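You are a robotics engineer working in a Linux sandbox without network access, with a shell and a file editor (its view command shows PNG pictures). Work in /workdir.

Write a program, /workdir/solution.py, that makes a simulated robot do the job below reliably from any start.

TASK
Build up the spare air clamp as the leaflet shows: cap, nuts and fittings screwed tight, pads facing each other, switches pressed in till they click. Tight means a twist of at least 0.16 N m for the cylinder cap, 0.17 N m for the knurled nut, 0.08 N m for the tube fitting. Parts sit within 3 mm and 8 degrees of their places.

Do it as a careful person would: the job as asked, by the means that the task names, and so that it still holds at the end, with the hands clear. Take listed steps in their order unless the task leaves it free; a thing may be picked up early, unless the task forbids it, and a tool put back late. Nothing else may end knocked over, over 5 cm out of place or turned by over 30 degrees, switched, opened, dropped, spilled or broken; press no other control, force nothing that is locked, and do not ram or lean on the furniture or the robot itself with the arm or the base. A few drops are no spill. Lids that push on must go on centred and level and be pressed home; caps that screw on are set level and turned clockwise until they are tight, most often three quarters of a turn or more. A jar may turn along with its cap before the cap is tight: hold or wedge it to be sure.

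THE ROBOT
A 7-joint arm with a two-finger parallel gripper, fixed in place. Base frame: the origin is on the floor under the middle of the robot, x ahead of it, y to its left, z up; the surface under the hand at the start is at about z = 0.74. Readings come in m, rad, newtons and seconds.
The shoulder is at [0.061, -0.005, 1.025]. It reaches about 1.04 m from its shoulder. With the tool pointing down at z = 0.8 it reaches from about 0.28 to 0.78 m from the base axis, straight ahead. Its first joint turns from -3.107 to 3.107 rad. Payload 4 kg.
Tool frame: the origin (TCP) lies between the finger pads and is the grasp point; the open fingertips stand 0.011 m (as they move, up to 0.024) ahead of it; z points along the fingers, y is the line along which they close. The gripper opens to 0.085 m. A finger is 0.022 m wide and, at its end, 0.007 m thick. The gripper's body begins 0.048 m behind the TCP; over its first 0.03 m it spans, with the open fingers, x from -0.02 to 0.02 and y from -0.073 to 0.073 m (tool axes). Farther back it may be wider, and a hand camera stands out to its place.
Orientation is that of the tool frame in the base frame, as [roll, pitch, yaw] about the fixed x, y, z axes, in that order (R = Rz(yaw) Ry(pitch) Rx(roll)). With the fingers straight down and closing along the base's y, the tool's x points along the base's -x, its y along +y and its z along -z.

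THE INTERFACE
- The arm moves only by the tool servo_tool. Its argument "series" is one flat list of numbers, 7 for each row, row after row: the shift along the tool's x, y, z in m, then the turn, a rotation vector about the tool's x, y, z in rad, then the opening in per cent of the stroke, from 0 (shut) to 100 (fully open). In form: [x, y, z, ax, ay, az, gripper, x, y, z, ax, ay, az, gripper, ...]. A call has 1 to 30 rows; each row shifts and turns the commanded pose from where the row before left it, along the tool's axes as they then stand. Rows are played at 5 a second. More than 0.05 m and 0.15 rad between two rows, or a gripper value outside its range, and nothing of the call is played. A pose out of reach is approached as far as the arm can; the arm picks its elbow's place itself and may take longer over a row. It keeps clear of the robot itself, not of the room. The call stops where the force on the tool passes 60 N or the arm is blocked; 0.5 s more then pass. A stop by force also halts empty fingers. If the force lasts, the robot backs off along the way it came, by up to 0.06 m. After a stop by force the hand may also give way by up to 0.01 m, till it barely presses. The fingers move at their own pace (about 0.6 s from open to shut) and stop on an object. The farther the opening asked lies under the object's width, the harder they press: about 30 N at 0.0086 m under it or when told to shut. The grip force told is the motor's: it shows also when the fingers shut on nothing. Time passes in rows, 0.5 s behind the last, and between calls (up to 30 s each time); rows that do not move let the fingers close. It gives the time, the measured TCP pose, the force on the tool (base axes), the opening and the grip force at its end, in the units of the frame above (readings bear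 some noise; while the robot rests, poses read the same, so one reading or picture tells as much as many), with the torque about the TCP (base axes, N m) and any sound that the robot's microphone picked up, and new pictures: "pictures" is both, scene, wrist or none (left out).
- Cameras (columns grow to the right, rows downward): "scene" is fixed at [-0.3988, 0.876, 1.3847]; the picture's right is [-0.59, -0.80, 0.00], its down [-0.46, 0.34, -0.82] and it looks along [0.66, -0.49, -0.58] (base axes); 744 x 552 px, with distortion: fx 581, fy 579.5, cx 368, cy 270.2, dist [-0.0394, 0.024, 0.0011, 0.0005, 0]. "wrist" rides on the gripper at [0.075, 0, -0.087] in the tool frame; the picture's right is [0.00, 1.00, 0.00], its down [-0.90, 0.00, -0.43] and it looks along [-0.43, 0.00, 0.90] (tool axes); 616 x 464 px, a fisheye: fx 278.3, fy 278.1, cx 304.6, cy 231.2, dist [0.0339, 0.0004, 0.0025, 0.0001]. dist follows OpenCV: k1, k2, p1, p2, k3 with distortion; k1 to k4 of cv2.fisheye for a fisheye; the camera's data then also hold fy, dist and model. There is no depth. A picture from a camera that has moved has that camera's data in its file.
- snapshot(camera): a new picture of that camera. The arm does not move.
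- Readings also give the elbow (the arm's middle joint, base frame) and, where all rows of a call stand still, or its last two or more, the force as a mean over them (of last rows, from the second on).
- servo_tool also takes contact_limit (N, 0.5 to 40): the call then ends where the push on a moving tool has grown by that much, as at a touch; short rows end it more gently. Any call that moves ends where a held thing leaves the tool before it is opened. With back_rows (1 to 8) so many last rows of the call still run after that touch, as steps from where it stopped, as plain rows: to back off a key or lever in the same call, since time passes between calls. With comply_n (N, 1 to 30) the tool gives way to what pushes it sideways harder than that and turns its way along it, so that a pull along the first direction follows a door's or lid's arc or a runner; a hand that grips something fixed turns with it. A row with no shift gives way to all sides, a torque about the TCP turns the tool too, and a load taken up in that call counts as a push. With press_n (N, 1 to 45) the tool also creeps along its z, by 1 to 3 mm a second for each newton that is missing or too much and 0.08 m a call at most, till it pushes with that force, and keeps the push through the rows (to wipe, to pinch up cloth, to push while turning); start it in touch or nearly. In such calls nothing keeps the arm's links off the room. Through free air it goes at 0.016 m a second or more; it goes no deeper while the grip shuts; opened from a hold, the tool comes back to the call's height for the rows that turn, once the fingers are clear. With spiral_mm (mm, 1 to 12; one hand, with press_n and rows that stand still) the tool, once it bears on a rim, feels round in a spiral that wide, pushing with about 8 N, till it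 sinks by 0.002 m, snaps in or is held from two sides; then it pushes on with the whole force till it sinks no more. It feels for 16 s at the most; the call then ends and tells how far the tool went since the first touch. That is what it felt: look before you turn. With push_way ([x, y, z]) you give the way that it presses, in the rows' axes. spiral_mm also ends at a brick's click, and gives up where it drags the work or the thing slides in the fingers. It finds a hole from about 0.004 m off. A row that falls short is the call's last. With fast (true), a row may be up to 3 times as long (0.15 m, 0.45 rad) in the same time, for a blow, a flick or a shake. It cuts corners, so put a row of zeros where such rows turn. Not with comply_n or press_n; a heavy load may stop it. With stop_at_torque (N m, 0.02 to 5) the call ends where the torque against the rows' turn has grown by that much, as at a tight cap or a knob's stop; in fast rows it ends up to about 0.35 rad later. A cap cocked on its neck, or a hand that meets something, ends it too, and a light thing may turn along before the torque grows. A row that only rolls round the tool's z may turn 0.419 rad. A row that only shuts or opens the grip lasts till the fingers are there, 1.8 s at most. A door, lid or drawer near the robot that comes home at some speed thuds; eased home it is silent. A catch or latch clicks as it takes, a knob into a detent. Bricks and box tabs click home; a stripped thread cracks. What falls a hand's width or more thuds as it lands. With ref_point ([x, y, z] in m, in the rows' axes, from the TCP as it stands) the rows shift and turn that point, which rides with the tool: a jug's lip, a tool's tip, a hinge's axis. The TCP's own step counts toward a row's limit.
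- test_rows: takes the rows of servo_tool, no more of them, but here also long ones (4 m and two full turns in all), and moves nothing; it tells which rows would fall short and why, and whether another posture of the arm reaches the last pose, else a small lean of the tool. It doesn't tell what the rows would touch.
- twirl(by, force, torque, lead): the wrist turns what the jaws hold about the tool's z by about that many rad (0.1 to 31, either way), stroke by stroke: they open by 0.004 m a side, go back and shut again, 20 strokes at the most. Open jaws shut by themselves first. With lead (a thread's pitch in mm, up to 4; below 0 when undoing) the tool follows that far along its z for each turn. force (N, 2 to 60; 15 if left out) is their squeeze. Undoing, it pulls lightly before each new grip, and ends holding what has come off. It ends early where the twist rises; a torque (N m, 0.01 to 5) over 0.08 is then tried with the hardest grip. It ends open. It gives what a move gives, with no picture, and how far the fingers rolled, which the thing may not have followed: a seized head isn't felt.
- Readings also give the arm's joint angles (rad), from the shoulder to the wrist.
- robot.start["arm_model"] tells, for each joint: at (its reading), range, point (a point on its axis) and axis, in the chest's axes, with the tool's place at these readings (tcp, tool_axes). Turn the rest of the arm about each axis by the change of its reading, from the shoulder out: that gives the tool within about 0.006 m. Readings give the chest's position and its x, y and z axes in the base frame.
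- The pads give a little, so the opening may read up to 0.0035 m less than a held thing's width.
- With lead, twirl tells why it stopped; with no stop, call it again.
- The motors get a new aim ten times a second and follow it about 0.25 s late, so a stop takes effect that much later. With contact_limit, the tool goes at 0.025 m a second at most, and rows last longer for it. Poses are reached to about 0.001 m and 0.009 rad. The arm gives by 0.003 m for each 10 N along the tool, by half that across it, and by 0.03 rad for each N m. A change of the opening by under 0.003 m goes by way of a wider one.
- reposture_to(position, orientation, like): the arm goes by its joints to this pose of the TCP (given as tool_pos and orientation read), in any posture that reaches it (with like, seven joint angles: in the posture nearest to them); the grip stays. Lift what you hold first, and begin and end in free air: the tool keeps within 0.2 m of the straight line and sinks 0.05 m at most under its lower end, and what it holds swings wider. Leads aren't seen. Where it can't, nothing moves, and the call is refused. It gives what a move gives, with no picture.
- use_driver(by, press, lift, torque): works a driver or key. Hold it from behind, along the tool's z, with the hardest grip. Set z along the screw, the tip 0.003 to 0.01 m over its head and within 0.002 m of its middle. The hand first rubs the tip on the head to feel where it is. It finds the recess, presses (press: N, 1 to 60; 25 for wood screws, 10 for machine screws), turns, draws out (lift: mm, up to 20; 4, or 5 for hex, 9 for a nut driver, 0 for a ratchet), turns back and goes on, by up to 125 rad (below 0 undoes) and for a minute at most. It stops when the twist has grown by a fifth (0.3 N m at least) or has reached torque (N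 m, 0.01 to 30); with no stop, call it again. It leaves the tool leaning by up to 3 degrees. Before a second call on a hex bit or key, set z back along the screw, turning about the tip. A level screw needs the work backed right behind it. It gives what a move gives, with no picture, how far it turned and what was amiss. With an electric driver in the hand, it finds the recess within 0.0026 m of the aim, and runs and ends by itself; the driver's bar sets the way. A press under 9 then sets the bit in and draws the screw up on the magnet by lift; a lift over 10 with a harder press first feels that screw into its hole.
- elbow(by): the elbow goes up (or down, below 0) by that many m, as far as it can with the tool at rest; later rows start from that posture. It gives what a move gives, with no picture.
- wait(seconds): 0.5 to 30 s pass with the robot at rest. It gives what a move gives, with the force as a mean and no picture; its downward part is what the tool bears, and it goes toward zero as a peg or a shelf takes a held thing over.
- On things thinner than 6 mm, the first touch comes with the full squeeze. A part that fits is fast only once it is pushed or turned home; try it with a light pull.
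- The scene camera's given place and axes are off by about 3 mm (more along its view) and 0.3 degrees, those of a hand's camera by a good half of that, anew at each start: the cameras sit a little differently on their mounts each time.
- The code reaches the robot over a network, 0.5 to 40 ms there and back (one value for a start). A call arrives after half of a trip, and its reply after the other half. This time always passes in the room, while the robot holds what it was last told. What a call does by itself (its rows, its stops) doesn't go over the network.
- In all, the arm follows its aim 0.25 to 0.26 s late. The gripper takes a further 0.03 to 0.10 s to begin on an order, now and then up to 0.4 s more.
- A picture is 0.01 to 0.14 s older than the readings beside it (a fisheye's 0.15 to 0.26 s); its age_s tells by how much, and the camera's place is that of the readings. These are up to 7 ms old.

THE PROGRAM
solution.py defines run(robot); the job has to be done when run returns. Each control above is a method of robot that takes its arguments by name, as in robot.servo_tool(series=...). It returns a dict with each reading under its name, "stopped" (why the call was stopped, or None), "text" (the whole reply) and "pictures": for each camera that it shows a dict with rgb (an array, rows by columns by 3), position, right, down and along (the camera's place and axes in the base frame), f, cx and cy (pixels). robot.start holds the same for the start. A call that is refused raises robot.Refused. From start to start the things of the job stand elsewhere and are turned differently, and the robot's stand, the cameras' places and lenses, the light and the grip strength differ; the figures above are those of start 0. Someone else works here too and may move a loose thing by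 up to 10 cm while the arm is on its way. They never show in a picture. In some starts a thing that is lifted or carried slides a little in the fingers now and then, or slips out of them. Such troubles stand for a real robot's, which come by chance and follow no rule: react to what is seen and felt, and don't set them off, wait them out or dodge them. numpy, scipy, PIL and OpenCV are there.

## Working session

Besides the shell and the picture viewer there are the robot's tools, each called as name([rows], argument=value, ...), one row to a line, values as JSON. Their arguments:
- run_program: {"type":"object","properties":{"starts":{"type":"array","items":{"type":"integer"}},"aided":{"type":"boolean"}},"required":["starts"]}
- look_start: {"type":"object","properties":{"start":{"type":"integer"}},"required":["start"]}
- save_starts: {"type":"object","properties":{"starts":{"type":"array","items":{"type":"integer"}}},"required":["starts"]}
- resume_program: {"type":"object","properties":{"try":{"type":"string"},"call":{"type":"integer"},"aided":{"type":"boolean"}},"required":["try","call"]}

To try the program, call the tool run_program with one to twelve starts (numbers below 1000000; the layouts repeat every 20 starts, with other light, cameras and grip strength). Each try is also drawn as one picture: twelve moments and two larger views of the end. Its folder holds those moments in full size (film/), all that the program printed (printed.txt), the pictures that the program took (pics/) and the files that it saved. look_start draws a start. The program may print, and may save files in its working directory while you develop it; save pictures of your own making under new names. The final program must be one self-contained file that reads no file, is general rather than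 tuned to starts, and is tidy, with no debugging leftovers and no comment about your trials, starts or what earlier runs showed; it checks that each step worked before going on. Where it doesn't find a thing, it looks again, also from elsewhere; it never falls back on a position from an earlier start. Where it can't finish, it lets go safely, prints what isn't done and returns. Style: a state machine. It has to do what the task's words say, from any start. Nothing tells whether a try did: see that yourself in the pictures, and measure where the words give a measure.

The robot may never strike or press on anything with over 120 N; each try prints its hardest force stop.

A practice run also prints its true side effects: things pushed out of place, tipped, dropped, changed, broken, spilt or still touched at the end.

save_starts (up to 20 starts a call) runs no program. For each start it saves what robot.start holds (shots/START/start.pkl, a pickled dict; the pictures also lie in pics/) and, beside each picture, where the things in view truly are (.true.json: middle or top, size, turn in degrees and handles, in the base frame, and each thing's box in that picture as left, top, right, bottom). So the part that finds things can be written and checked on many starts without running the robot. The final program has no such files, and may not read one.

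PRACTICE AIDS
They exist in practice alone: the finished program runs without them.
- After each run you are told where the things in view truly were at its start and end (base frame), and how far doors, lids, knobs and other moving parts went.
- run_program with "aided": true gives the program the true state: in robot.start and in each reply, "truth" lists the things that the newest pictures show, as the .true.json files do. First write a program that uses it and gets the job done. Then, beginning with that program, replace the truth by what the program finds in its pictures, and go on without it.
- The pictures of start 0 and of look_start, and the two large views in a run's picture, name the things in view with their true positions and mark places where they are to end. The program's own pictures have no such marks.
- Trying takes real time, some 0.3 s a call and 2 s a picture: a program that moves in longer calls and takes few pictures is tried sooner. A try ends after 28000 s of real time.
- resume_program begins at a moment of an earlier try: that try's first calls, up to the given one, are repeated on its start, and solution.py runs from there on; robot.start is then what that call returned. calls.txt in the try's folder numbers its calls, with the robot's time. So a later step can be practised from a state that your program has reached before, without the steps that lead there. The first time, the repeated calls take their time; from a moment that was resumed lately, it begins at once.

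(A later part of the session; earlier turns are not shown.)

```bash
cd /workdir; wc -l src/*; cat mk.sh; cat src/p0_core.py src/p1_things.py
```

```text
  217 src/p0_core.py
  168 src/p1_things.py
  221 src/p2_view.py
  379 src/p3_find.py
  180 src/p4_arm.py
  265 src/p5_bench.py
  377 src/p6_job.py
 1807 total
#!/bin/bash
cd /workdir; if [ "$1" = final ]; then cat src/p*.py > solution.py; else cat src/p*.py dev/h.py $1 > solution.py; fi; python3 -c "import ast;ast.parse(open('/workdir/solution.py').read())"
"""Builds up the spare air clamp: finds the parts with the cameras and fits them in the leaflet's order."""
from collections import Counter
from copy import copy
from dataclasses import dataclass, replace
from enum import Enum, auto
from functools import cached_property, lru_cache
from itertools import islice, product

import cv2
import numpy as np
from scipy.spatial.transform import Rotation

cv2.setNumThreads(1)
MM = 1e-3
DEG = np.pi / 180
AHEAD, LEFT, UP = np.eye(3)
TABLE = 0.74


# ---------------------------------------------------------------- poses

def turn(vector):
    return cv2.Rodrigues(np.asarray(vector, float))[0]


def turn_of(matrix):
    return Rotation.from_matrix(matrix).as_rotvec()


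def swing(a, b):
    """The shortest turn that takes direction a to direction b."""
    axis = np.cross(a, b)
    sine = np.linalg.norm(axis)
    return (axis / sine if sine > 1e-9 else LEFT) * np.arctan2(sine, np.dot(a, b))


def pose(position=(0, 0, 0), axes=None):
    T = np.eye(4)
    T[:3, 3] = position
    if axes is not None:
        T[:3, :3] = axes
    return T


def flat(x, y, z, yaw=0.0):
    return pose((x, y, z), turn(UP * yaw))


def inverse(T):
    return pose(-T[:3, :3].T @ T[:3, 3], T[:3, :3].T)


def apply(T, points):
    return np.asarray(points, float) @ T[:3, :3].T + T[:3, 3]


def shifted(T, by):
    return pose(T[:3, 3] + by, T[:3, :3])


def turned(T, vector, about):
    R = turn(vector)
    return pose(about + R @ (T[:3, 3] - about), R @ T[:3, :3])


def yaw_of(T):
    return np.arctan2(T[1, 0], T[0, 0])


def wrap(angle):
    return (angle + np.pi) % (2 * np.pi) - np.pi


def length(v):
    return np.linalg.norm(v, axis=-1)


def unit(v):
    return v / (length(v)[..., None] + 1e-12)


def ramp(value, low, high):
    """-1 up to low, 1 from high on."""
    return np.clip(2 * (value - low) / (high - low) - 1, -1, 1)


# ---------------------------------------------------------------- shapes

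class Shape:
    """A rigid thing made of boxes and upright rods, given in mm.

    boxes: (x0, x1, y0, y1, z0, z1, edge radius, colour); rods: (x, y, radius, z0, z1, colour);
    rings (x, y, radius, z, facing) and frames (x0, x1, y0, y1, z, facing) are the rims of holes.
    """

    def __init__(self, boxes=(), rods=(), rings=(), frames=(), step=1.5):
        self.boxes = np.array([b[:6] for b in boxes], float).reshape(-1, 3, 2) * MM
        self.rods = np.array([r[:5] for r in rods], float).reshape(-1, 5) * MM
        self.boxes.sort(axis=2)
        self.colours = [solid[-1] for solid in (*boxes, *rods)]
        self.step = step * MM
        curves, hulls = [], []
        for box, (*_, bevel, _) in zip(self.boxes, boxes):
            corners = np.stack(np.meshgrid(*box, indexing='ij'), -1).reshape(8, 3)
            hulls.append(corners)
            for a, b in [(corners[i], corners[i | bit]) for i in range(8) for bit in (1, 2, 4) if not i & bit]:
                curves.append(self.line(a, b, outward=np.sign(a - box.mean(1)) * (a == b), bevel=bevel * MM))
        for x, y, radius, z0, z1 in self.rods:
            curves += [self.circle(x, y, radius, z) for z in (z0, z1)]
            hulls.append(np.vstack([self.circle(x, y, radius, z, count=20)[:, :3] for z in (z0, z1)]))
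        for *size, facing in rings:
            curves.append(self.circle(*np.array(size) * MM, facing))
        for *size, facing in frames:
            x0, x1, y0, y1, z = np.array(size) * MM
            corners = np.array([(x0, y0, z), (x1, y0, z), (x1, y1, z), (x0, y1, z)])
            curves += [self.line(corners[i - 1], corners[i], facing) for i in range(4)]
        self.curves = np.vstack(curves)
        self.corners = np.vstack(hulls)
        self.owners = np.concatenate([np.full(len(hull), i) for i, hull in enumerate(hulls)])
        self.centres = np.array([hull.mean(0) for hull in hulls])
        self.wires = np.vstack([self.corners, self.curves[::max(1, round(3 / step)), :3]])
        self.middle = (self.corners.min(0) + self.corners.max(0)) / 2
        self.radius = length(self.corners - self.middle).max()

    def line(self, a, b, facing=0, outward=(0, 0, 0), bevel=0.0):
        """Rows of point, tangent, outward way, edge radius and facing along a straight edge."""
        count = max(1, int(length(b - a) / self.step))
        at = (np.arange(count)[:, None] + 1.0) / (count + 1)
        return np.hstack([a + at * (b - a), np.tile([*unit(b - a), *outward, bevel, facing], (count, 1))])

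    def circle(self, x, y, radius, z, facing=0, count=None):
        count = count or max(16, int(2 * np.pi * radius / self.step))
        angle = np.arange(count) * 2 * np.pi / count
        c, s, o = np.cos(angle), np.sin(angle), np.zeros(count)
        return np.stack([x + radius * c, y + radius * s, z + o, -s, c, o, o, o, o, o, facing + o], 1)

    def outline(self, eye):
        """Points on the edges as seen from eye, their tangents, and how far each can be relied on (0 if hidden)."""
        curves = [self.curves]
        for x, y, radius, z0, z1 in self.rods:
            dx, dy = eye[0] - x, eye[1] - y
            spread = np.arccos(min(1.0, radius / max(np.hypot(dx, dy), 1e-6)))
            for angle in np.arctan2(dy, dx) + np.array([-spread, spread]):
                foot = np.array([x + radius * np.cos(angle), y + radius * np.sin(angle), z0])
                curves.append(self.line(foot, foot + UP * (z1 - z0)))
        points, tangents, outward, bevel, facing = np.hsplit(np.vstack(curves), (3, 6, 9, 10))
        rays = unit(eye - points)
        seen = (facing[:, 0] == 0) | (facing[:, 0] * rays[:, 2] > 0.3)
        seen &= (np.abs((rays * tangents).sum(1)) < 0.95) & ~self.hides(points, eye)
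        crease = ((outward * rays) > 0).sum(1, keepdims=True) == 2
        across = unit(np.cross(tangents, rays))
        bulge = np.where(crease, unit(outward), across * np.sign((across * outward).sum(1, keepdims=True)))
        trust = np.where(crease, 1 / (1 + (bevel / (0.6 * MM)) ** 2), 1)[:, 0] * np.where(facing[:, 0], 2, 1)
        return points + bevel * (bulge - outward), tangents, seen * trust

    def hides(self, points, eye, grow=-0.04 * MM):
        """Which of the points lie behind the shape as seen from eye."""
        way = eye - points + 1e-9
        hidden = np.zeros(len(points), bool)
        for box in self.boxes:
            a, b = (box[:, 0] - grow - points) / way, (box[:, 1] + grow - points) / way
            hidden |= np.maximum(np.minimum(a, b).max(1), 0) < np.minimum(np.maximum(a, b).min(1), 1)
        for x, y, radius, z0, z1 in self.rods:
            off = points[:, :2] - (x, y)
            square = (way[:, :2] ** 2).sum(1)
            mid = -(off * way[:, :2]).sum(1) / square
            half = np.sqrt(np.maximum(mid ** 2 - ((off ** 2).sum(1) - (radius + grow) ** 2) / square, 0))
            a, b = (z0 - grow - points[:, 2]) / way[:, 2], (z1 + grow - points[:, 2]) / way[:, 2]
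            enter = np.maximum(np.maximum(np.minimum(a, b), mid - half), 0)
            hidden |= enter < np.minimum(np.minimum(np.maximum(a, b), mid + half), 1)
        return hidden

    def distance(self, points, limit):
        """The least distance of the points from the shape, up to limit."""
        low, high = self.corners.min(0) - limit, self.corners.max(0) + limit
        points = points[((points > low) & (points < high)).all(1)]
        if len(points) == 0:
            return limit
        gaps = [np.maximum(box[:, 0] - points, points - box[:, 1]) for box in self.boxes]
        gaps += [np.stack([np.hypot(points[:, 0] - x, points[:, 1] - y) - radius,
                           np.maximum(z0 - points[:, 2], points[:, 2] - z1)], 1) for x, y, radius, z0, z1 in self.rods]
        return min(limit, *(length(np.maximum(gap, 0)).min() for gap in gaps))


@dataclass(eq=False)
class Body:
    """A shape at a pose."""
    shape: Shape
    pose: np.ndarray

    @property
    def middle(self):
        return apply(self.pose, self.shape.middle)

    @property
    def bottom(self):
        return apply(self.pose, self.shape.corners)[:, 2].min()

    def overlap(self, others):
        """The share of its edges that lie well inside of other bodies or under the table."""
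        points = apply(self.pose, self.shape.wires)
        inside = points[:, 2] < TABLE - 2 * MM
        for other in others:
            local = apply(inverse(other.pose), points)
            inside |= other.shape.hides(local, local + 1e-6, -2 * MM)
        return inside.mean()

    def gap(self, others, limit=15 * MM):
        """The least distance to the other bodies, up to limit."""
        for other in others:
            if length(self.middle - other.middle) < self.shape.radius + other.shape.radius + limit:
                T = inverse(self.pose) @ other.pose
                limit = self.shape.distance(apply(T, other.shape.wires), limit)
                limit = other.shape.distance(apply(inverse(T), self.shape.wires), max(limit, 1e-6))
        return limit


# ---------------------------------------------------------------- the things of the job

SIDES = (1, -1)
POSE_DOWN = np.diag([-1.0, 1.0, -1.0])


def fingertip(width):
    """How far the fingertips stand ahead of the TCP at this opening."""
    return np.interp(width / MM, (0, 26, 40, 51, 70, 85), (23.9, 23.7, 22.5, 20.8, 16.3, 10.9)) * MM


@lru_cache(None)
def hand_shape(width_mm):
    half, tip = width_mm / 2, fingertip(width_mm * MM) / MM
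    boxes = [(-21, 21, -63 - half / 3.5, 63 + half / 3.5, -110, -48, 0, ''),
             (-20, 20, -49 - half * 0.62, 49 + half * 0.62, -48, tip - 55, 0, ''),
             (62, 100, -16, 16, -128, -77, 0, ''), (25, 78, -54, 54, -185, -125, 0, ''),
             (-62, -30, -22, 22, -130, -85, 0, '')]
    for s in SIDES:
        boxes += [(-11, 11, s * half, s * (half + 7.5), tip - 38, tip, 0, ''),
                  (-11, 11, s * (half + 7.5), s * (half + 15), tip - 38, tip - 6, 0, ''),
                  (-19.5, 19.5, s * half, s * (half + 16), tip - 56, tip - 38, 0, ''),
                  (-14, 14, s * (half + 15), s * (half + 35), tip - 56, tip - 36, 0, '')]
    rods = [(0, 0, 42, z - 55, z, '') for z in range(-80, -330, -55)]
    return Shape(boxes, rods, step=6)


def hand(tool, width):
    return Body(hand_shape(round(width / MM)), tool)


@dataclass
class Grip:
    """A way to hold a part: the point between the pads, the best way for the tool's y, and the width there.

    edges tells where on the pads the point may lie: 0 is their middle, 1 and -1 are their corners.
    """
    point: tuple
    axis: np.ndarray
    width: float
    edges: tuple = (0, 1, -1)

    def __post_init__(self):
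        self.point, self.width = np.array(self.point) * MM, self.width * MM


@dataclass
class Thread:
    turns: float
    lead: float
    tight: float


@dataclass(eq=False)
class Kind:
    """A sort of thing. Lengths are in mm.

    rests: the directions that can face down on the table, the proper one first.
    grips: the first is the one to fit it with. spins: in how many turns about its upright axis it looks the same.
    seats: (x, y, yaw) of its places on the clamp. Its foot first meets the clamp at the height rim,
    slides down to home, give or take slack, and ends at seated. push is the force for sliding it in.
    sure: how well its edges and colours must show for it to count as seen in its place.
    """
    name: str
    colour: str
    shape: Shape
    rests: tuple = (-UP,)
    grips: tuple = ()
    spins: int = 1
    seats: tuple = ()
    rim: float = 0
    home: float = 0
    slack: float = 0
    seated: float = 0
    push: float = 8
    sure: float = 0.4
    thread: Thread = None

    @property
    def round(self):
        return self.spins > 2

    def resting(self, down, x=0.0, y=0.0, yaw=0.0):
        """Its pose with this direction on the table and its middle over (x, y)."""
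        T = pose(axes=turn(UP * yaw) @ turn(swing(down, -UP)))
        middle = apply(T, self.shape.middle)
        return shifted(T, (x - middle[0], y - middle[1], TABLE - Body(self.shape, T).bottom))


CLAMP = Kind('clamp body', 'grey', Shape(
    boxes=[(-81, 54.5, -104, 104, 0, 8, 1, 'grey'), (-30, 30, -91.2, 91.2, 8, 48, 1, 'grey'),
           (-75.3, -30, -50.8, 50.8, 8, 30, 1, 'grey'), (30, 48, -34, 34, 8, 40, 1, 'grey')],
    rods=[(0, 0, 19.1, 48, 56, 'grey')] + [(0, s * 78, 2.85, 48, 70, 'grey') for s in SIDES]
    + [(0, s * 56, 2.4, 48, 59, 'grey') for s in SIDES],
    rings=[(0, 0, 16, 56, 1)] + [(-62.2, s * 32, 5, 30, 1) for s in SIDES],
    frames=[(34.8, 42.8, s * 14, s * 24, 40, 1) for s in SIDES], step=2))
RACK = Kind('switch rack', 'white', Shape(boxes=[(-14, 14, -80, 80, 0, 12, 0.5, 'white')], step=2), spins=2)
RACK_FLOOR = 3 * MM
LEAFLET = Shape(boxes=[(0, 150, -218, 218, 0, 332, 0, 'white')], step=8)
LEAFLET_LEAN = 36 * DEG

PISTON = Kind(
    'piston', 'brass', Shape(rods=[(0, 0, 15.5, 0, 14, 'brass'), (0, 0, 6, 14, 50, 'steel')], step=1),
    rests=(-UP, unit(AHEAD + 0.264 * UP)), grips=(Grip((0, 0, 40), LEFT, 12), Grip((0, 0, 9), LEFT, 30.5)),
    spins=24, seats=((0, 0, 0),), rim=56, home=26, slack=8, seated=26, sure=0.05)
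SPRING = Kind(
    'spring', 'wire', Shape(rods=[(0, 0, 8.8, 0, 15, 'wire')], rings=[(0, 0, 7.1, 15, 1)], step=1),
    rests=(-UP, AHEAD), grips=(Grip((0, 0, 11), LEFT, 17.5),),
    spins=24, seats=((0, 0, 0),), rim=76, home=57, slack=3, seated=40, push=4, sure=0.78)
COILS = Shape(rods=[(0, 0, 8.8, 0, 15, 'wire')], step=1,
              rings=[(0, 0, 7.1, 15, 1), (0, 0, 7.1, 0, -1)] + [(0, 0, 8.8, z, 0) for z in (3, 6, 9, 12)])
CAP = Kind(
    'cylinder cap', 'blue', Shape(rods=[(0, 0, 23, 0, 14, 'blue')], rings=[(0, 0, 6.55, 14, 1), (0, 0, 19.3, 0, -1)], step=1),
    rests=(-UP, UP, AHEAD), grips=(Grip((0, 0, 10), LEFT, 45.5),),
    spins=24, seats=((0, 0, 0),), rim=68, home=52.5, slack=2, seated=48, push=10, thread=Thread(3, 1.5, 0.16))
JAW = Kind(
    'jaw', 'grey', Shape(boxes=[(-28, 28, -20, 20, 0, 8, 0.5, 'grey'), (-28.3, -17.3, -13, 13, 8, 22, 0.4, 'grey'),
                        (-21.2, -17.3, -13, 13, 22, 54, 0.4, 'grey')]
                 + [(-28.3, -21.2, s * 8.85, s * 13, 22, 54, 0.3, 'grey') for s in SIDES]
                 + [(-28.3, -25.7, s * 4.6, s * 8.85, 22, 54, 0.3, 'grey') for s in SIDES],
                 rings=[(x, 0, r, z, facing) for x, r in ((16, 3.5), (-6, 3)) for z, facing in ((8, 1), (0, -1))],
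                 step=1),
    rests=(-UP, LEFT, -LEFT, -AHEAD, unit(AHEAD + UP)),
    grips=(Grip((-22.8, 0, 40), -LEFT, 26), Grip((-22.8, 0, 40), AHEAD, 11)),
    seats=((0, 62, 90), (0, -62, -90)), rim=70, home=48, slack=5, seated=48, push=4, sure=0.8)
NUT = Kind(
    'knurled nut', 'brass', Shape(rods=[(0, 0, 6.7, 0, 4.3, 'brass'), (0, 0, 11.9, 4.3, 14, 'brass')],
                                  rings=[(0, 0, 3.2, 14, 1), (0, 0, 3.2, 0, -1)], step=1),
    rests=(-UP, UP, AHEAD), grips=(Grip((0, 0, 10), LEFT, 23.5),),
    spins=24, seats=((0, 78, 0), (0, -78, 0)), rim=70, home=62, slack=3, seated=56, push=6, thread=Thread(6, 1.0, 0.17))
PAD = Kind(
    'grip pad', 'brass', Shape(boxes=[(1, 6, -20, 20, 0, 38, 0.3, 'brass'), (-2.35, 1, -4, 4, 0, 30, 0.1, 'brass'),
                             (-6, -2.35, -7.8, 7.8, 0, 30, 0.2, 'brass')], step=1),
    rests=(-UP, AHEAD, -AHEAD),
    grips=(Grip((3.5, 0, 26), LEFT, 40), Grip((0, 0, 22), AHEAD, 12)),
    seats=((0, 34.4, -90), (0, -34.4, 90)), rim=102, home=70, slack=6, seated=70, sure=0.3)
FITTING = Kind(
    'tube fitting', 'blue', Shape(rods=[(0, 0, 4.5, 0, 7, 'brass'), (0, 0, 8.2, 7, 24.3, 'steel'),
                                (0, 0, 7.2, 24.3, 30, 'blue')], rings=[(0, 0, 3, 30, 1)], step=1),
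    rests=(-UP, AHEAD, UP), grips=(Grip((0, 0, 18), LEFT, 16.8),),
    spins=24, seats=((-62.2, 32, 0), (-62.2, -32, 0)), rim=30, home=26, slack=1.8, seated=23, push=6, sure=0.6,
    thread=Thread(3, 1.0, 0.08))
SWITCH = Kind(
    'reed switch', 'black', Shape(boxes=[(-3.4, 3.4, -4.45, 4.45, 0, 32.2, 0.2, 'black'),
                                (-2.15, 2.15, -3.2, 3.2, 32.2, 33, 0, 'red')], step=1),
    rests=(-UP, AHEAD, LEFT), grips=(Grip((0, 0, 28.5), -LEFT, 9, (-1,)), Grip((0, 0, 24), AHEAD, 7)),
    spins=2, seats=((38.8, 19, 0), (38.8, -19, 0)), rim=40, home=26, slack=1, seated=26, sure=0.25)
PARTS = (PISTON, SPRING, CAP, JAW, NUT, PAD, FITTING, SWITCH)


@dataclass(eq=False)
class Thing(Body):
    kind: Kind = None
    score: float = 0.0

    @classmethod
    def of(cls, kind, T, score=0.0):
        return cls(kind.shape, T, kind, score)

    @property
    def down(self):
        return -self.pose[2, :3]

    @property
    def upright(self):
        return self.pose[2, 2] > 0.9999
```

```bash
cd /workdir; cat src/p5_bench.py
```

```text
# ---------------------------------------------------------------- planning

HOVER = 75 * MM
ROOM = 12 * MM
LEANS = np.arange(-60, 46, 7.5) * DEG
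SKEWS = np.arange(-30, 31, 15) * DEG
PROBE = Shape(rods=[(0, 0, 2, 0, 10, '')], step=10)


def tool_for(T, grip, side=1, lean=0.0, edge=0):
    """The tool's pose to take a part at T. With edge at 1 or -1 a corner of the pads takes it."""
    axis = side * T[:3, :3] @ grip.axis
    axes = facing(np.arctan2(-axis[0], axis[1]), lean)
    on_pads = (6.5 * MM * edge, 0, fingertip(grip.width) - (6 - 1.5 * abs(edge)) * MM)
    return pose(apply(T, grip.point), turn(swing(axes[:, 1], axis)) @ axes) @ pose(-np.array(on_pads))


@dataclass
class Seat:
    """The place of a part on the clamp. The hand is free to turn a round part by arc to either side."""
    kind: Kind
    pose: np.ndarray
    arc: float = 0.0

    @property
    def first_stroke(self):
        return min(self.arc, 0.6) if self.kind.thread else 0.0

    def at(self, height, yaw=0.0):
        """The part's pose with its foot at this height over the table, in mm."""
        return self.pose @ flat(0, 0, (height - self.kind.seated) * MM, yaw)

    def bears(self, thing):
        """Whether the thing stands in or on the seat."""
        return thing.upright and length((thing.pose - self.pose)[:2, 3]) < 3 * MM

    def is_filled_by(self, thing):
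        return bool(thing) and self.bears(thing) and abs((thing.pose - self.pose)[2, 3]) < 3.5 * MM


@dataclass
class Grasp:
    """A way to pick up a thing. hold is the thing's pose in the tool's frame.

    goal is the thing as it is to be set down, if it can't be fitted from this hold.
    """
    thing: Thing
    grip: Grip
    tool: np.ndarray
    hold: np.ndarray
    opening: float
    cost: float
    goal: Thing = None


class Bench:
    """What is known of the table: the clamp, the leaflet, the mat's outline, the loose and the fitted things."""

    def __init__(self, clamp):
        self.clamp, self.leaflet, self.mat = clamp, None, None
        self.loose, self.fitted = [], {}

    def bodies(self, *but):
        return [body for body in (self.clamp, self.leaflet, *self.fitted.values(), *self.loose)
                if body and body not in but]

    def room(self, tool, width, load=None, but=None):
        """How near the hand and its load come to anything on the table."""
        others = self.bodies(but)
        gap = hand(tool, width).gap(others)
        return Body(load.shape, tool @ load.pose).gap(others, gap) if load else gap

    def search(self, views, centre, half, cell, kinds):
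        """Things of these kinds that the views show and that aren't known yet."""
        known = self.bodies(self.leaflet)
        return find_things(lay_out(views, centre, half, cell, self.mat, self.leaflet, known), kinds, known)

    def sightings(self, views, kind):
        """A few points at which a thing of this kind may lie unnoticed."""
        known = self.bodies(self.leaflet)
        return sightings(lay_out(views, self.clamp.middle, 0.5, 2 * MM, self.mat, self.leaflet, known), kind)[:3]

    def identify(self, views, kind, point):
        known = self.bodies(self.leaflet)
        return identify_in_space(lay_out(views, point, 0.2, 1.5 * MM, self.mat, self.leaflet, known), kind, point, known)

    def take_stock(self, views, kinds, wide):
        """Finds the leaflet, the mat within wide of the clamp, and the loose things of these kinds."""
        centre = self.clamp.pose[:3, 3]
        plans = [Plan(view, centre, 0.5, 3 * MM) for view in views]
        self.leaflet = find_leaflet(plans, self.clamp) or self.leaflet
        self.mat = mat_outline(plans, self.clamp, wide)
        seen = [settle(views, thing, self.bodies(thing)) for thing in self.loose]
        self.loose = [thing for thing in seen if thing.score > 0.5]
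        missing = Counter(kinds) - Counter(thing.kind for thing in self.loose)
        self.loose += self.search(views, centre, 0.5, 2 * MM, list(missing.elements()))

    def refresh(self, view, centre, target=None):
        """Brings the loose things round the centre up to date. Returns the target as it now stands, if it is seen."""
        missing, renewed = [], {}
        for thing in list(self.loose):
            if thing.kind is RACK or length((thing.middle - centre)[:2]) > 170 * MM:
                continue
            cover = self.bodies(thing)
            if thing is target or in_sight(view, thing, cover):
                self.loose.remove(thing)
                seen = polish([view], settle([view], thing, cover), cover)
                if thing is target and thing.kind is PAD and abs(thing.down[0]) < 0.5:
                    seen = right_way_round(view, seen, cover)
                if seen.score > 0.45:
                    renewed[thing] = seen
                    self.loose.append(seen)
                else:
                    missing.append(thing)
        found = self.search([view], centre, 0.22, 1.5 * MM, [thing.kind for thing in missing]) if missing else []
        for thing in missing:
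            alike = [other for other in found if other.kind is thing.kind]
            if alike:
                renewed[thing] = min(alike, key=lambda other: length(other.middle - thing.middle))
                found.remove(renewed[thing])
            if alike or thing is not target:
                self.loose.append(renewed.get(thing, thing))
        return renewed.get(target)

    def seat(self, kind, index):
        x, y, yaw = kind.seats[index]
        T = self.clamp.pose @ flat(x * MM, y * MM, kind.seated * MM, yaw * DEG)
        if kind is PAD:
            T = self.fitted[JAW, index].pose @ inverse(self.seat(JAW, index).pose) @ T
        if not kind.round:
            return Seat(kind, T)
        grip, runs = kind.grips[0], [[]]
        for heading in azimuth(T[:3, 3]) + np.arange(40, 321, 5) * DEG:
            tool = tool_for(flat(*T[:3, 3], heading) @ pose(UP * MM * (0 if kind.thread else kind.home - kind.seated)), grip)
            if reachable(tool) and self.room(tool, grip.width + 8 * MM) > 2 * MM:
                runs[-1].append(heading)
            else:
                runs.append([])
        run = max(runs, key=len) or [yaw_of(T) + np.pi / 2]
        return Seat(kind, flat(*T[:3, 3], np.mean(run)), np.ptp(run) / 2)

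    def route(self, start, roll, goal, width, load=None):
        """Poses from start to goal that keep clear of everything, or None."""
        def clear(poses, room):
            return all(0.25 < posture(T)[0] < FULL_SPAN + 5 * MM and self.room(T, width, load) >= room for T in poses)

        def high(poses):
            bodies = [body for T in poses for body in (hand(T, width), load and Body(load.shape, T @ load.pose))]
            return min(body.bottom for body in bodies if body) > TABLE + 58 * MM

        def via(T, height, pull):
            return raised(shifted(T, turn(UP * azimuth(T[:3, 3])) @ (-pull, 0, 0)), height - T[2, 3])

        top = max(start[2, 3], goal[2, 3])
        vias = [(start, goal)] + [(via(start, top + rise, pull), via(goal, top + rise, pull))
                                  for pull, rise in product((0, 0.05, 0.1), (0, 0.03, 0.06, 0.1))]
        near = 0.7 * min(ROOM, self.room(start, width, load), self.room(goal, width, load))
        for a, b in vias:
            across = between(a, b, ROOM, roll)
            if high(across) and clear(across, ROOM) and clear(between(start, a, ROOM) + between(b, goal, ROOM), near):
                legs = between(start, a, 30 * MM), between(a, b, 40 * MM, roll), between(b, goal, 25 * MM)
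                return [*legs[0], a, *legs[1], b, *legs[2]]
        return None

    def grasp(self, thing, T, grip, side, lean, skew):
        """A way to take the thing, seen as standing at T, or None. The fingers turn it by skew as they shut."""
        T = turned(T, UP * skew, apply(T, grip.point))
        for edge, spare in product(grip.edges, np.array((16, 8)) * MM + abs(skew) * 24 * MM):
            tool = tool_for(T, grip, side, lean, edge)
            lacking = TABLE + 1.5 * MM - hand(tool, grip.width).bottom
            tool = shifted(tool, UP * max(lacking, 0))
            if lacking > 3 * MM or not (reachable(tool) and reachable(shifted(tool, UP * 30 * MM))):
                continue
            room = self.room(tool, grip.width + spare, but=thing)
            if room > 1.5 * MM and hand(tool, grip.width + spare).gap([thing]) > 1 * MM:
                cost = ((3 * MM / room) ** 2 + 4 * MM / spare + abs(lean) + 6 * abs(skew) + 0.3 * abs(edge) + 0.5 * (side < 0)
                        + 0.1 * abs(posture(tool)[3]))
                return Grasp(thing, grip, tool, inverse(tool) @ T, grip.width + spare, cost)
        return None

    def grasps(self, thing, grips, leans, skews=(0,)):
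        """The ways to take the thing with these grips, leans and skews, the best first."""
        spins = thing.kind.spins if abs(thing.down[2]) > 0.99 else 1
        poses = [thing.pose @ flat(0, 0, 0, 2 * np.pi * spin / spins) for spin in range(spins)]
        sides, skews = (SIDES, skews) if spins <= 2 else ((1,), (0,))
        found = [self.grasp(thing, T, grip, *way) for T, grip, *way in product(poses, grips, sides, leans, skews)
                 if abs(T[2, :3] @ grip.axis) < 0.1]
        return sorted(filter(None, found), key=lambda grasp: grasp.cost)

    def suits(self, seat, hold, but):
        """Whether a part in this hold can be brought home."""
        kind = seat.kind
        width = kind.grips[0].width + 8 * MM
        tools = [seat.at(kind.home, yaw) @ inverse(hold) for yaw in (0, -seat.first_stroke)]
        return (all(reachable(tool) and self.room(tool, width, but=but) > 1.5 * MM for tool in tools)
                and reachable(seat.at(kind.rim + 15) @ inverse(hold)))

    def on_seat(self, view, seat, heights):
        """The part as the view shows it in its seat, with its foot at about one of these heights, or None."""
        cover = [Body(CLAMP.shape, shifted(self.clamp.pose, -UP * 2 * MM)), *self.fitted.values()]
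        things = [Thing.of(seat.kind, seat.at(height)) for height in heights]
        if seat.kind is JAW:
            things = [settle([view], thing, cover) for thing in things]
        seen = max((locate_on_seat(view, thing, cover) for thing in things), key=lambda thing: thing.score)
        colour, _ = likeness([Plan(view, seen.middle, 0.22, 1.5 * MM)], seen)
        return seen if seen.score + colour / 2 > seat.kind.sure else None

    def spots(self, thing):
        """A few free places on the mat to set the thing down, well within reach."""
        rated = []
        for x, y in product(np.arange(-200, 121, 40) * MM, np.arange(-280, 281, 40) * MM):
            spot = apply(self.clamp.pose, (x, y, 0))
            inside = cv2.pointPolygonTest(np.float32(self.mat / MM), spot[:2] / MM, True) * MM
            room = min(inside, Body(PROBE, pose(spot)).gap(self.bodies(thing), 80 * MM))
            if room > thing.shape.radius + 12 * MM:
                far = abs(length((spot - SHOULDER)[:2]) - 0.52)
                rated.append((0.3 * far + 0.05 * length(spot - thing.middle) - room, spot))
        spots = []
        for _, spot in sorted(rated, key=lambda pair: pair[0]):
            if all(length(spot - other) > 70 * MM for other in spots):
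                spots.append(spot)
        return spots[:4]

    def goals(self, thing, hold, width, rests, spots):
        """The thing as it could be set down from this hold, in these ways to rest, at these spots."""
        for down, spot, bearing in product(rests, spots, (180, 135, 225, 90, 270, 45, 315, 0)):
            way = hold[:3, :3] @ down
            if abs(way[1]) > 0.1:
                continue
            T = pose(axes=facing(azimuth(spot) + bearing * DEG, np.arctan2(way[0], way[2]))) @ hold
            body = Body(thing.shape, T)
            T = shifted(T, spot - (*body.middle[:2], body.bottom))
            tool = T @ inverse(hold)
            if (reachable(tool) and reachable(shifted(tool, UP * HOVER)) and hand(tool, width).bottom > TABLE - 1.5 * MM
                    and self.room(tool, width + 12 * MM, but=thing) > 8 * MM):
                yield Thing.of(thing.kind, T)

    def plan(self, thing, seat, moves, spots):
        """The first grasp of a way to bring the thing home that sets it down this often on the way, or None."""
        kind = thing.kind
        if moves == 0:
            grasps = (grasp for lean in (0, 3, 8, 15, 25) if thing.upright
                      for grasp in self.grasps(thing, kind.grips[:1], {-lean * DEG, lean * DEG}))
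            return next((grasp for grasp in grasps if self.suits(seat, grasp.hold, thing)), None)
        rests = kind.rests[:1] if moves == 1 else kind.rests
        options = (replace(grasp, goal=goal)
                   for grasp in self.grasps(thing, kind.grips, LEANS, SKEWS)
                   for goal in islice(self.goals(thing, grasp.hold, grasp.grip.width, rests, spots), 3))
        return next((grasp for grasp in islice(options, 12)
                     if self.without(thing).plan(grasp.goal, seat, moves - 1, spots)), None)

    def without(self, thing):
        bench = copy(self)
        bench.loose = [other for other in self.loose if other is not thing]
        return bench

    def choose(self, things, seat):
        """The easiest grasp that helps to bring one of these things home, or None."""
        for moves in range(3):
            plans = [self.plan(thing, seat, moves, self.spots(thing) if moves else ()) for thing in things]
            if any(plans):
                return min(filter(None, plans), key=lambda grasp: grasp.cost)
        return None
```

```bash
cd /workdir; cat src/p6_job.py
```

```text
# ---------------------------------------------------------------- the job

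# Places of the camera in the clamp's frame: x, y, heading and height. The first survey ends close over the clamp.
SURVEYS = ([(0.06, y, 180, 0.38) for y in (-0.24, 0, 0.24)]
           + [(-0.02, 0.04, -90, 0.25), (-0.02, -0.04, 90, 0.25), (0.05, 0, 180, 0.22)],
           [(x, y * np.sign(x), 180, 0.27) for x in (-0.08, 0.14) for y in (-0.3, -0.1, 0.1, 0.3)],
           [(x, y * np.sign(x), heading, 0.3) for x, heading in ((-0.12, 135), (0.1, 225)) for y in (-0.36, -0.12, 0.12, 0.36)])
PECKS = [(0, 0)] + [(0.8 * np.cos(angle), 0.8 * np.sin(angle)) for angle in np.array((0, 180, 60, 240, 120, 300)) * DEG]
MOST_SETBACKS, MOST_STATES = 12, 120


class Setback(Exception):
    """A step didn't work out."""


class State(Enum):
    FIND_CLAMP = auto()
    SURVEY = auto()
    INSPECT = auto()
    CHOOSE = auto()
    APPROACH = auto()
    PICK = auto()
    SET_DOWN = auto()
    ALIGN = auto()
    INSERT = auto()
    SCREW = auto()
    TIGHTEN = auto()
    RELEASE = auto()
    CHECK = auto()
    RECOVER = auto()
    GIVE_UP = auto()
    PARK = auto()
    DONE = auto()


class Job:
    """The state machine. Each state is the method of its name, which returns the next state."""

    def __init__(self, robot):
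        self.arm = Arm(robot)
        self.todo = [(kind, index) for kind in PARTS for index in range(len(kind.seats))]
        self.bench = self.frame = self.seat = self.grasp = self.load = self.failed = None
        self.surveys = self.setbacks = self.states = self.wound = 0
        self.seat_touched = False

    def run(self):
        state = State.FIND_CLAMP
        while state is not State.DONE:
            state = self.step(state)
        left = ', '.join(f'{kind.name} {index + 1}' for kind, index in self.todo)
        print(f'Not done: {left}.' if left else 'The air clamp is built up.')

    def step(self, state):
        ending = state in (State.GIVE_UP, State.PARK)
        self.states += 1
        if not ending and (self.setbacks > MOST_SETBACKS or self.states > MOST_STATES):
            return State.GIVE_UP
        try:
            return getattr(self, state.name.lower())()
        except (Setback, self.arm.robot.Refused) as trouble:
            print(f'{state.name.lower()}: {trouble}')
            self.setbacks, self.failed = self.setbacks + 1, state
            return State.DONE if ending else State.RECOVER

    # ------------------------------------------------------------ helpers

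    @property
    def holding(self):
        return -4.5 * MM < self.arm.opening - self.grasp.grip.width < 2.5 * MM

    @property
    def height(self):
        """How high the foot of the load is over the table, in mm."""
        return ((self.arm.tool @ self.load.pose)[2, 3] - TABLE) / MM

    @property
    def lacking(self):
        """Whether fewer parts of the present kind are known than are still to be fitted."""
        kind = self.todo[0][0]
        return sum(thing.kind is kind for thing in self.bench.loose) < sum(other is kind for other, _ in self.todo)

    def require(self, arrived=True):
        if self.load and not self.holding:
            raise Setback(f'the {self.load.kind.name} has left the fingers')
        if not arrived:
            raise Setback('the hand did not get there')

    def travel(self, goal, width=None):
        arm = self.arm
        path = self.bench.route(arm.aim, arm.roll, goal, width or arm.opening, self.load)
        if path is None:
            raise Setback('there is no free way')
        self.require(arm.follow(path, width))

    def rise(self, by=HOVER):
        """Goes straight up, gently at first."""
        first = raised(self.arm.aim, min(by, 30 * MM))
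        return self.arm.follow(between(self.arm.aim, first, 8 * MM) + between(first, raised(self.arm.aim, by), 20 * MM))

    def let_go(self):
        """Stops pushing, opens a little and rises."""
        arm = self.arm
        arm.shift(UP * max(0, arm.tool[2, 3] - arm.aim[2, 3]))
        arm.grip(arm.opening + 8 * MM)
        self.load = None
        self.rise()

    def look_at_load(self):
        view = self.arm.look()
        self.require()
        self.load = locate_load(view, self.arm.tool, self.load, self.bench.bodies())
        return view

    def look_from(self, spot, heading, height):
        """A view of a spot from above, with the heading given in the clamp's frame. None if there is no way there."""
        arm = self.arm
        place = lookout(spot, yaw_of(self.frame) + heading * DEG, height)
        path = place is not None and self.bench.route(arm.aim, arm.roll, place, STROKE)
        return arm.look() if path and arm.follow(path, STROKE) else None

    def look_at_seat(self, heights):
        """The part on its seat, sought from two sides, or None."""
        views = filter(None, (self.look_from(self.seat.pose[:3, 3], heading, 0.2) for heading in (150, 210)))
        return next(filter(None, (self.bench.on_seat(view, self.seat, heights) for view in views)), None)

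    def push_home(self):
        """Pushes the load down into its seat. Tells whether it was stopped where it should be."""
        kind = self.seat.kind
        self.arm.shift(UP * min(0, kind.home - 4.5 - self.height) * MM, 1.2 * MM, contact_limit=kind.push)
        self.require()
        return self.arm.clicked if kind is SWITCH else kind.seated - 2.5 < self.height < kind.home + kind.slack

    def on_thread(self, yaw):
        """The tool's pose that holds the part at this yaw, as far down its thread as it has been turned."""
        kind = self.seat.kind
        height = max(kind.seated, kind.home - kind.thread.lead * self.wound / (2 * np.pi))
        return tool_for(self.seat.at(height, yaw), kind.grips[0])

    def regrip(self, to):
        """Steps that open the fingers, centre them on the thread, roll back to this yaw and shut."""
        aim = self.arm.aim
        yaw = wrap(tilt_and_heading(aim)[1] - tilt_and_heading(self.on_thread(0))[1])
        back = [self.on_thread(way) for way in np.linspace(yaw, to, int(abs(to - yaw) / 0.41) + 2)[1:]]
        wide = self.seat.kind.grips[0].width + 8 * MM
        return [(T, wide) for T in [aim, *between(aim, self.on_thread(yaw), 10 * MM), *back]] + [(back[-1], 0)]

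    def stroke(self, yaw, by, row):
        """Steps that turn the part clockwise from this yaw, which counts as turned."""
        count, steps = int(np.ceil(by / row)), []
        for i in range(count):
            self.wound += by / count
            steps.append((self.on_thread(yaw - by * (i + 1) / count), 0))
        return steps

    def new_goal(self):
        """A free place to set the load down, upright if its hold allows."""
        thing = Thing.of(self.load.kind, self.arm.tool @ self.load.pose)
        goals = self.bench.goals(thing, self.load.pose, self.grasp.grip.width, thing.kind.rests, self.bench.spots(thing))
        self.grasp.goal = next(goals, None)
        if self.grasp.goal is None:
            raise Setback(f'there is no place to set the {thing.kind.name} down')

    def lower_onto_goal(self):
        target = self.grasp.goal.pose @ inverse(self.load.pose)
        self.travel(raised(target, HOVER))
        self.arm.descend(target, ((25, 10), (8, 4), (-3, 1.2)), 3)
        self.require()
        self.bench.loose.append(self.grasp.goal)
        self.let_go()

    # ------------------------------------------------------------ finding

    def find_clamp(self):
        arm = self.arm
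        picture = arm.robot.start['pictures']['scene']
        clamp = find_clamp(View(picture, place_of(picture)))
        arm.unfold()
        for bearing in np.array((0, 40, 80, -40, -80)) * DEG:
            if clamp:
                break
            spot = (*SHOULDER[:2], TABLE) + turn(UP * bearing) @ (0.55, 0, 0)
            arm.follow(between(arm.aim, lookout(spot, bearing + np.pi, 0.48), 40 * MM, arm.roll), STROKE)
            clamp = find_clamp(arm.look()) or find_clamp(arm.look('scene'))
        if clamp is None:
            print('The clamp body is nowhere to be seen.')
            return State.DONE
        self.bench, self.frame = Bench(clamp), clamp.pose
        return State.SURVEY

    def survey(self):
        arm, bench = self.arm, self.bench
        places = SURVEYS[self.surveys % len(SURVEYS)]
        self.surveys += 1
        views = list(filter(None, (self.look_from(apply(self.frame, (x, y, 0)), *way) for x, y, *way in places)))
        if len(views) < 2:
            raise Setback('the bench could not be looked over')
        if bench.mat is None:
            clamp, mount = calibrate(views, bench.clamp)
            if clamp.score < 0.35:
                raise Setback('the clamp body is not seen clearly')
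            bench.clamp, arm.camera = clamp, arm.camera @ mount
            views = [view.corrected(mount) for view in views]
        bench.take_stock(views, [RACK] + [kind for kind, _ in self.todo], 0.33 + 0.04 * min(self.surveys, 3))
        return State.INSPECT if self.seat_touched and self.lacking else State.CHOOSE

    def inspect(self):
        """A part that was lost over its seat may have come to rest there."""
        kind = self.seat.kind
        self.seat_touched = False
        seen = self.look_at_seat([kind.seated] if kind is SPRING else {kind.seated, kind.home})
        if seen and kind is SPRING:
            return State.CHECK
        self.bench.loose += [seen] if seen else []
        return State.CHOOSE

    def choose(self):
        if not self.todo:
            return State.PARK
        kind, index = self.todo[0]
        self.seat = self.bench.seat(kind, index)
        things = [thing for thing in self.bench.loose if thing.kind is kind]
        self.grasp = self.bench.choose([thing for thing in things if self.seat.bears(thing)] or things, self.seat)
        if self.grasp and not (self.lacking and self.surveys < len(SURVEYS)):
            return State.APPROACH
        print(f'A {kind.name} is missing or out of reach; looking again.')
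        self.setbacks += 1
        return State.SURVEY

    # ------------------------------------------------------------ fetching

    def approach(self):
        expected = self.grasp.thing
        self.travel(raised(self.grasp.tool, HOVER), self.grasp.opening)
        thing = self.bench.refresh(self.arm.look(), expected.middle, expected)
        if thing is None:
            print(f'The {expected.kind.name} is not where it was; looking again.')
            return State.SURVEY
        self.grasp = self.bench.choose([thing], self.seat)
        if self.grasp is None:
            return State.CHOOSE
        return State.PICK if length(thing.middle - expected.middle) < 8 * MM else State.APPROACH

    def pick(self):
        arm, grasp, thing = self.arm, self.grasp, self.grasp.thing
        self.travel(raised(grasp.tool, HOVER), grasp.opening)
        self.bench.loose.remove(thing)
        self.surveys = 0
        self.require(arm.descend(grasp.tool, ((30, 10), (10, 5), (3, 2), (0, 1.5)), 6))
        arm.grip(0)
        if not self.holding:
            raise Setback(f'the fingers missed the {thing.kind.name}')
        if thing.kind is SWITCH and abs(arm.opening - grasp.grip.width) > 1.1 * MM:
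            self.bench.loose.append(Thing.of(SWITCH, thing.pose @ flat(0, 0, 0, np.pi / 2)))
            self.let_go()
            return State.CHOOSE
        off = inverse(arm.tool) @ grasp.tool
        self.load = Thing.of(thing.kind, pose(off[:3, 3] * (1, 0, 1), turn(turn_of(off[:3, :3]) * LEFT)) @ grasp.hold)
        self.seat_touched = True
        if self.seat.bears(thing) and self.push_home():
            return State.SCREW if thing.kind.thread else State.RELEASE
        self.require(self.rise())
        return State.SET_DOWN if grasp.goal else State.ALIGN

    def set_down(self):
        goal = self.grasp.goal
        self.travel(raised(goal.pose @ inverse(self.load.pose), HOVER))
        self.bench.refresh(self.look_at_load(), goal.middle)
        if self.bench.room(goal.pose @ inverse(self.load.pose), self.arm.opening + 8 * MM, self.load) < 4 * MM:
            self.new_goal()
            return State.SET_DOWN
        self.lower_onto_goal()
        return State.CHOOSE

    # ------------------------------------------------------------ fitting

    def align(self):
        bench, (kind, index) = self.bench, self.todo[0]
        at_rim = self.seat.at(kind.rim) @ inverse(self.load.pose)
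        hovers = [raised(at_rim, by * MM) for by in range(18, 100, 8)]
        self.travel(next((T for T in hovers if bench.room(T, self.arm.opening, self.load) > ROOM + 2 * MM), hovers[-1]))
        view = self.look_at_load()
        if kind is PAD:
            jaw = bench.fitted[JAW, index]
            cover = [*bench.bodies(jaw), Body(kind.shape, self.arm.tool @ self.load.pose)]
            seen = settle([view], jaw, cover, (3, 2, 1.5, 1.2))
            if seen.score > 0.35:
                bench.fitted[JAW, index] = seen
            self.seat = bench.seat(kind, index)
        return State.INSERT

    def insert(self):
        arm, seat, kind = self.arm, self.seat, self.seat.kind
        start, arm.clicked = kind.rim + 2, False
        for peck in PECKS:
            target = pose((*np.multiply(peck, MM), 0)) @ seat.at(start) @ inverse(self.load.pose)
            arm.descend(target, ((10, 6), (5, 1.5), (2, 1), (0, 1))[any(peck):], kind.push, self.load.pose[:3, 3])
            self.require()
            if self.push_home():
                return State.SCREW if kind.thread else State.RELEASE
            start = min(self.height + 2, kind.rim + 2)
            arm.shift(UP * 8 * MM, 2 * MM)
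        raise Setback(f'the {kind.name} does not slide in')

    def screw(self):
        """Runs the part down its thread, stroke by stroke, till little more than the last twist is left."""
        arm, seat, thread = self.arm, self.seat, self.seat.kind.thread
        self.wound = seat.first_stroke
        self.require(arm.follow([shifted(turned(arm.aim, -UP * self.wound * u, seat.pose[:3, 3]), -UP * u * 1.2 * MM)
                                 for u in np.linspace(0, 1, 6)[1:]]))
        while (left := 2 * np.pi * thread.turns - 1.0 - self.wound) > 0.1:
            self.require(arm.play(self.regrip(seat.arc) + self.stroke(seat.arc, min(2 * seat.arc, left), 0.41)))
            if arm.reply['ft_torque'][2] > thread.tight + 0.06:
                break
        return State.TIGHTEN

    def tighten(self):
        """Turns on till the twist has stopped two strokes. A grip that slips is asked for less, but always enough."""
        arm, tight, arc = self.arm, self.seat.kind.thread.tight, min(self.seat.arc, 0.5)
        stops = 0
        for slipped in range(18):
            self.require(arm.play(self.regrip(arc)))
            twist = max(tight + 0.04, 1.6 * tight + 0.03 - 0.02 * max(0, slipped - stops - 1))
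            arrived = arm.play(self.stroke(arc, 2 * arc, 0.15), stop_at_torque=twist)
            stopped = 'torque grew' in arm.reply['text']
            self.require(arrived or stopped)
            stops += stopped
            if stops == 2:
                return State.RELEASE
        raise Setback(f'the {self.seat.kind.name} does not get tight')

    def release(self):
        self.let_go()
        return State.CHECK

    def check(self):
        kind, heights = self.seat.kind, [self.seat.kind.seated]
        seen = self.bench.on_seat(self.arm.look(), self.seat, heights)
        if not self.seat.is_filled_by(seen):
            seen = self.look_at_seat(heights)
        if not self.seat.is_filled_by(seen):
            raise Setback(f'the {kind.name} is not seen in its place')
        T = shifted(seen.pose, UP * (self.seat.pose - seen.pose)[2, 3]) if kind is JAW else self.seat.pose
        self.bench.fitted[self.todo.pop(0)] = Thing.of(kind, T)
        self.setbacks = self.states = 0
        self.seat_touched = False
        return State.CHOOSE

    # ------------------------------------------------------------ ending

    def recover(self):
        """Gets the hand free and up. A part that is still held is taken back to the table for a new grip."""
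        arm = self.arm
        arm.rest()
        if self.load and (not self.holding or self.failed in (State.SCREW, State.TIGHTEN)):
            self.load = None
        if not self.load:
            arm.grip(min(max(arm.width, arm.opening + 8 * MM), STROKE))
        self.rise(max(0, TABLE + 0.15 - arm.aim[2, 3]))
        if not self.load:
            return State.SURVEY
        self.new_goal()
        return State.SET_DOWN

    def give_up(self):
        if self.load and self.holding:
            self.rise(max(0, TABLE + 0.15 - self.arm.aim[2, 3]))
            self.new_goal()
            self.lower_onto_goal()
        return State.PARK

    def park(self):
        self.rise(max(0, TABLE + 0.25 - self.arm.aim[2, 3]))
        return State.DONE


def run(robot):
    Job(robot).run()
```

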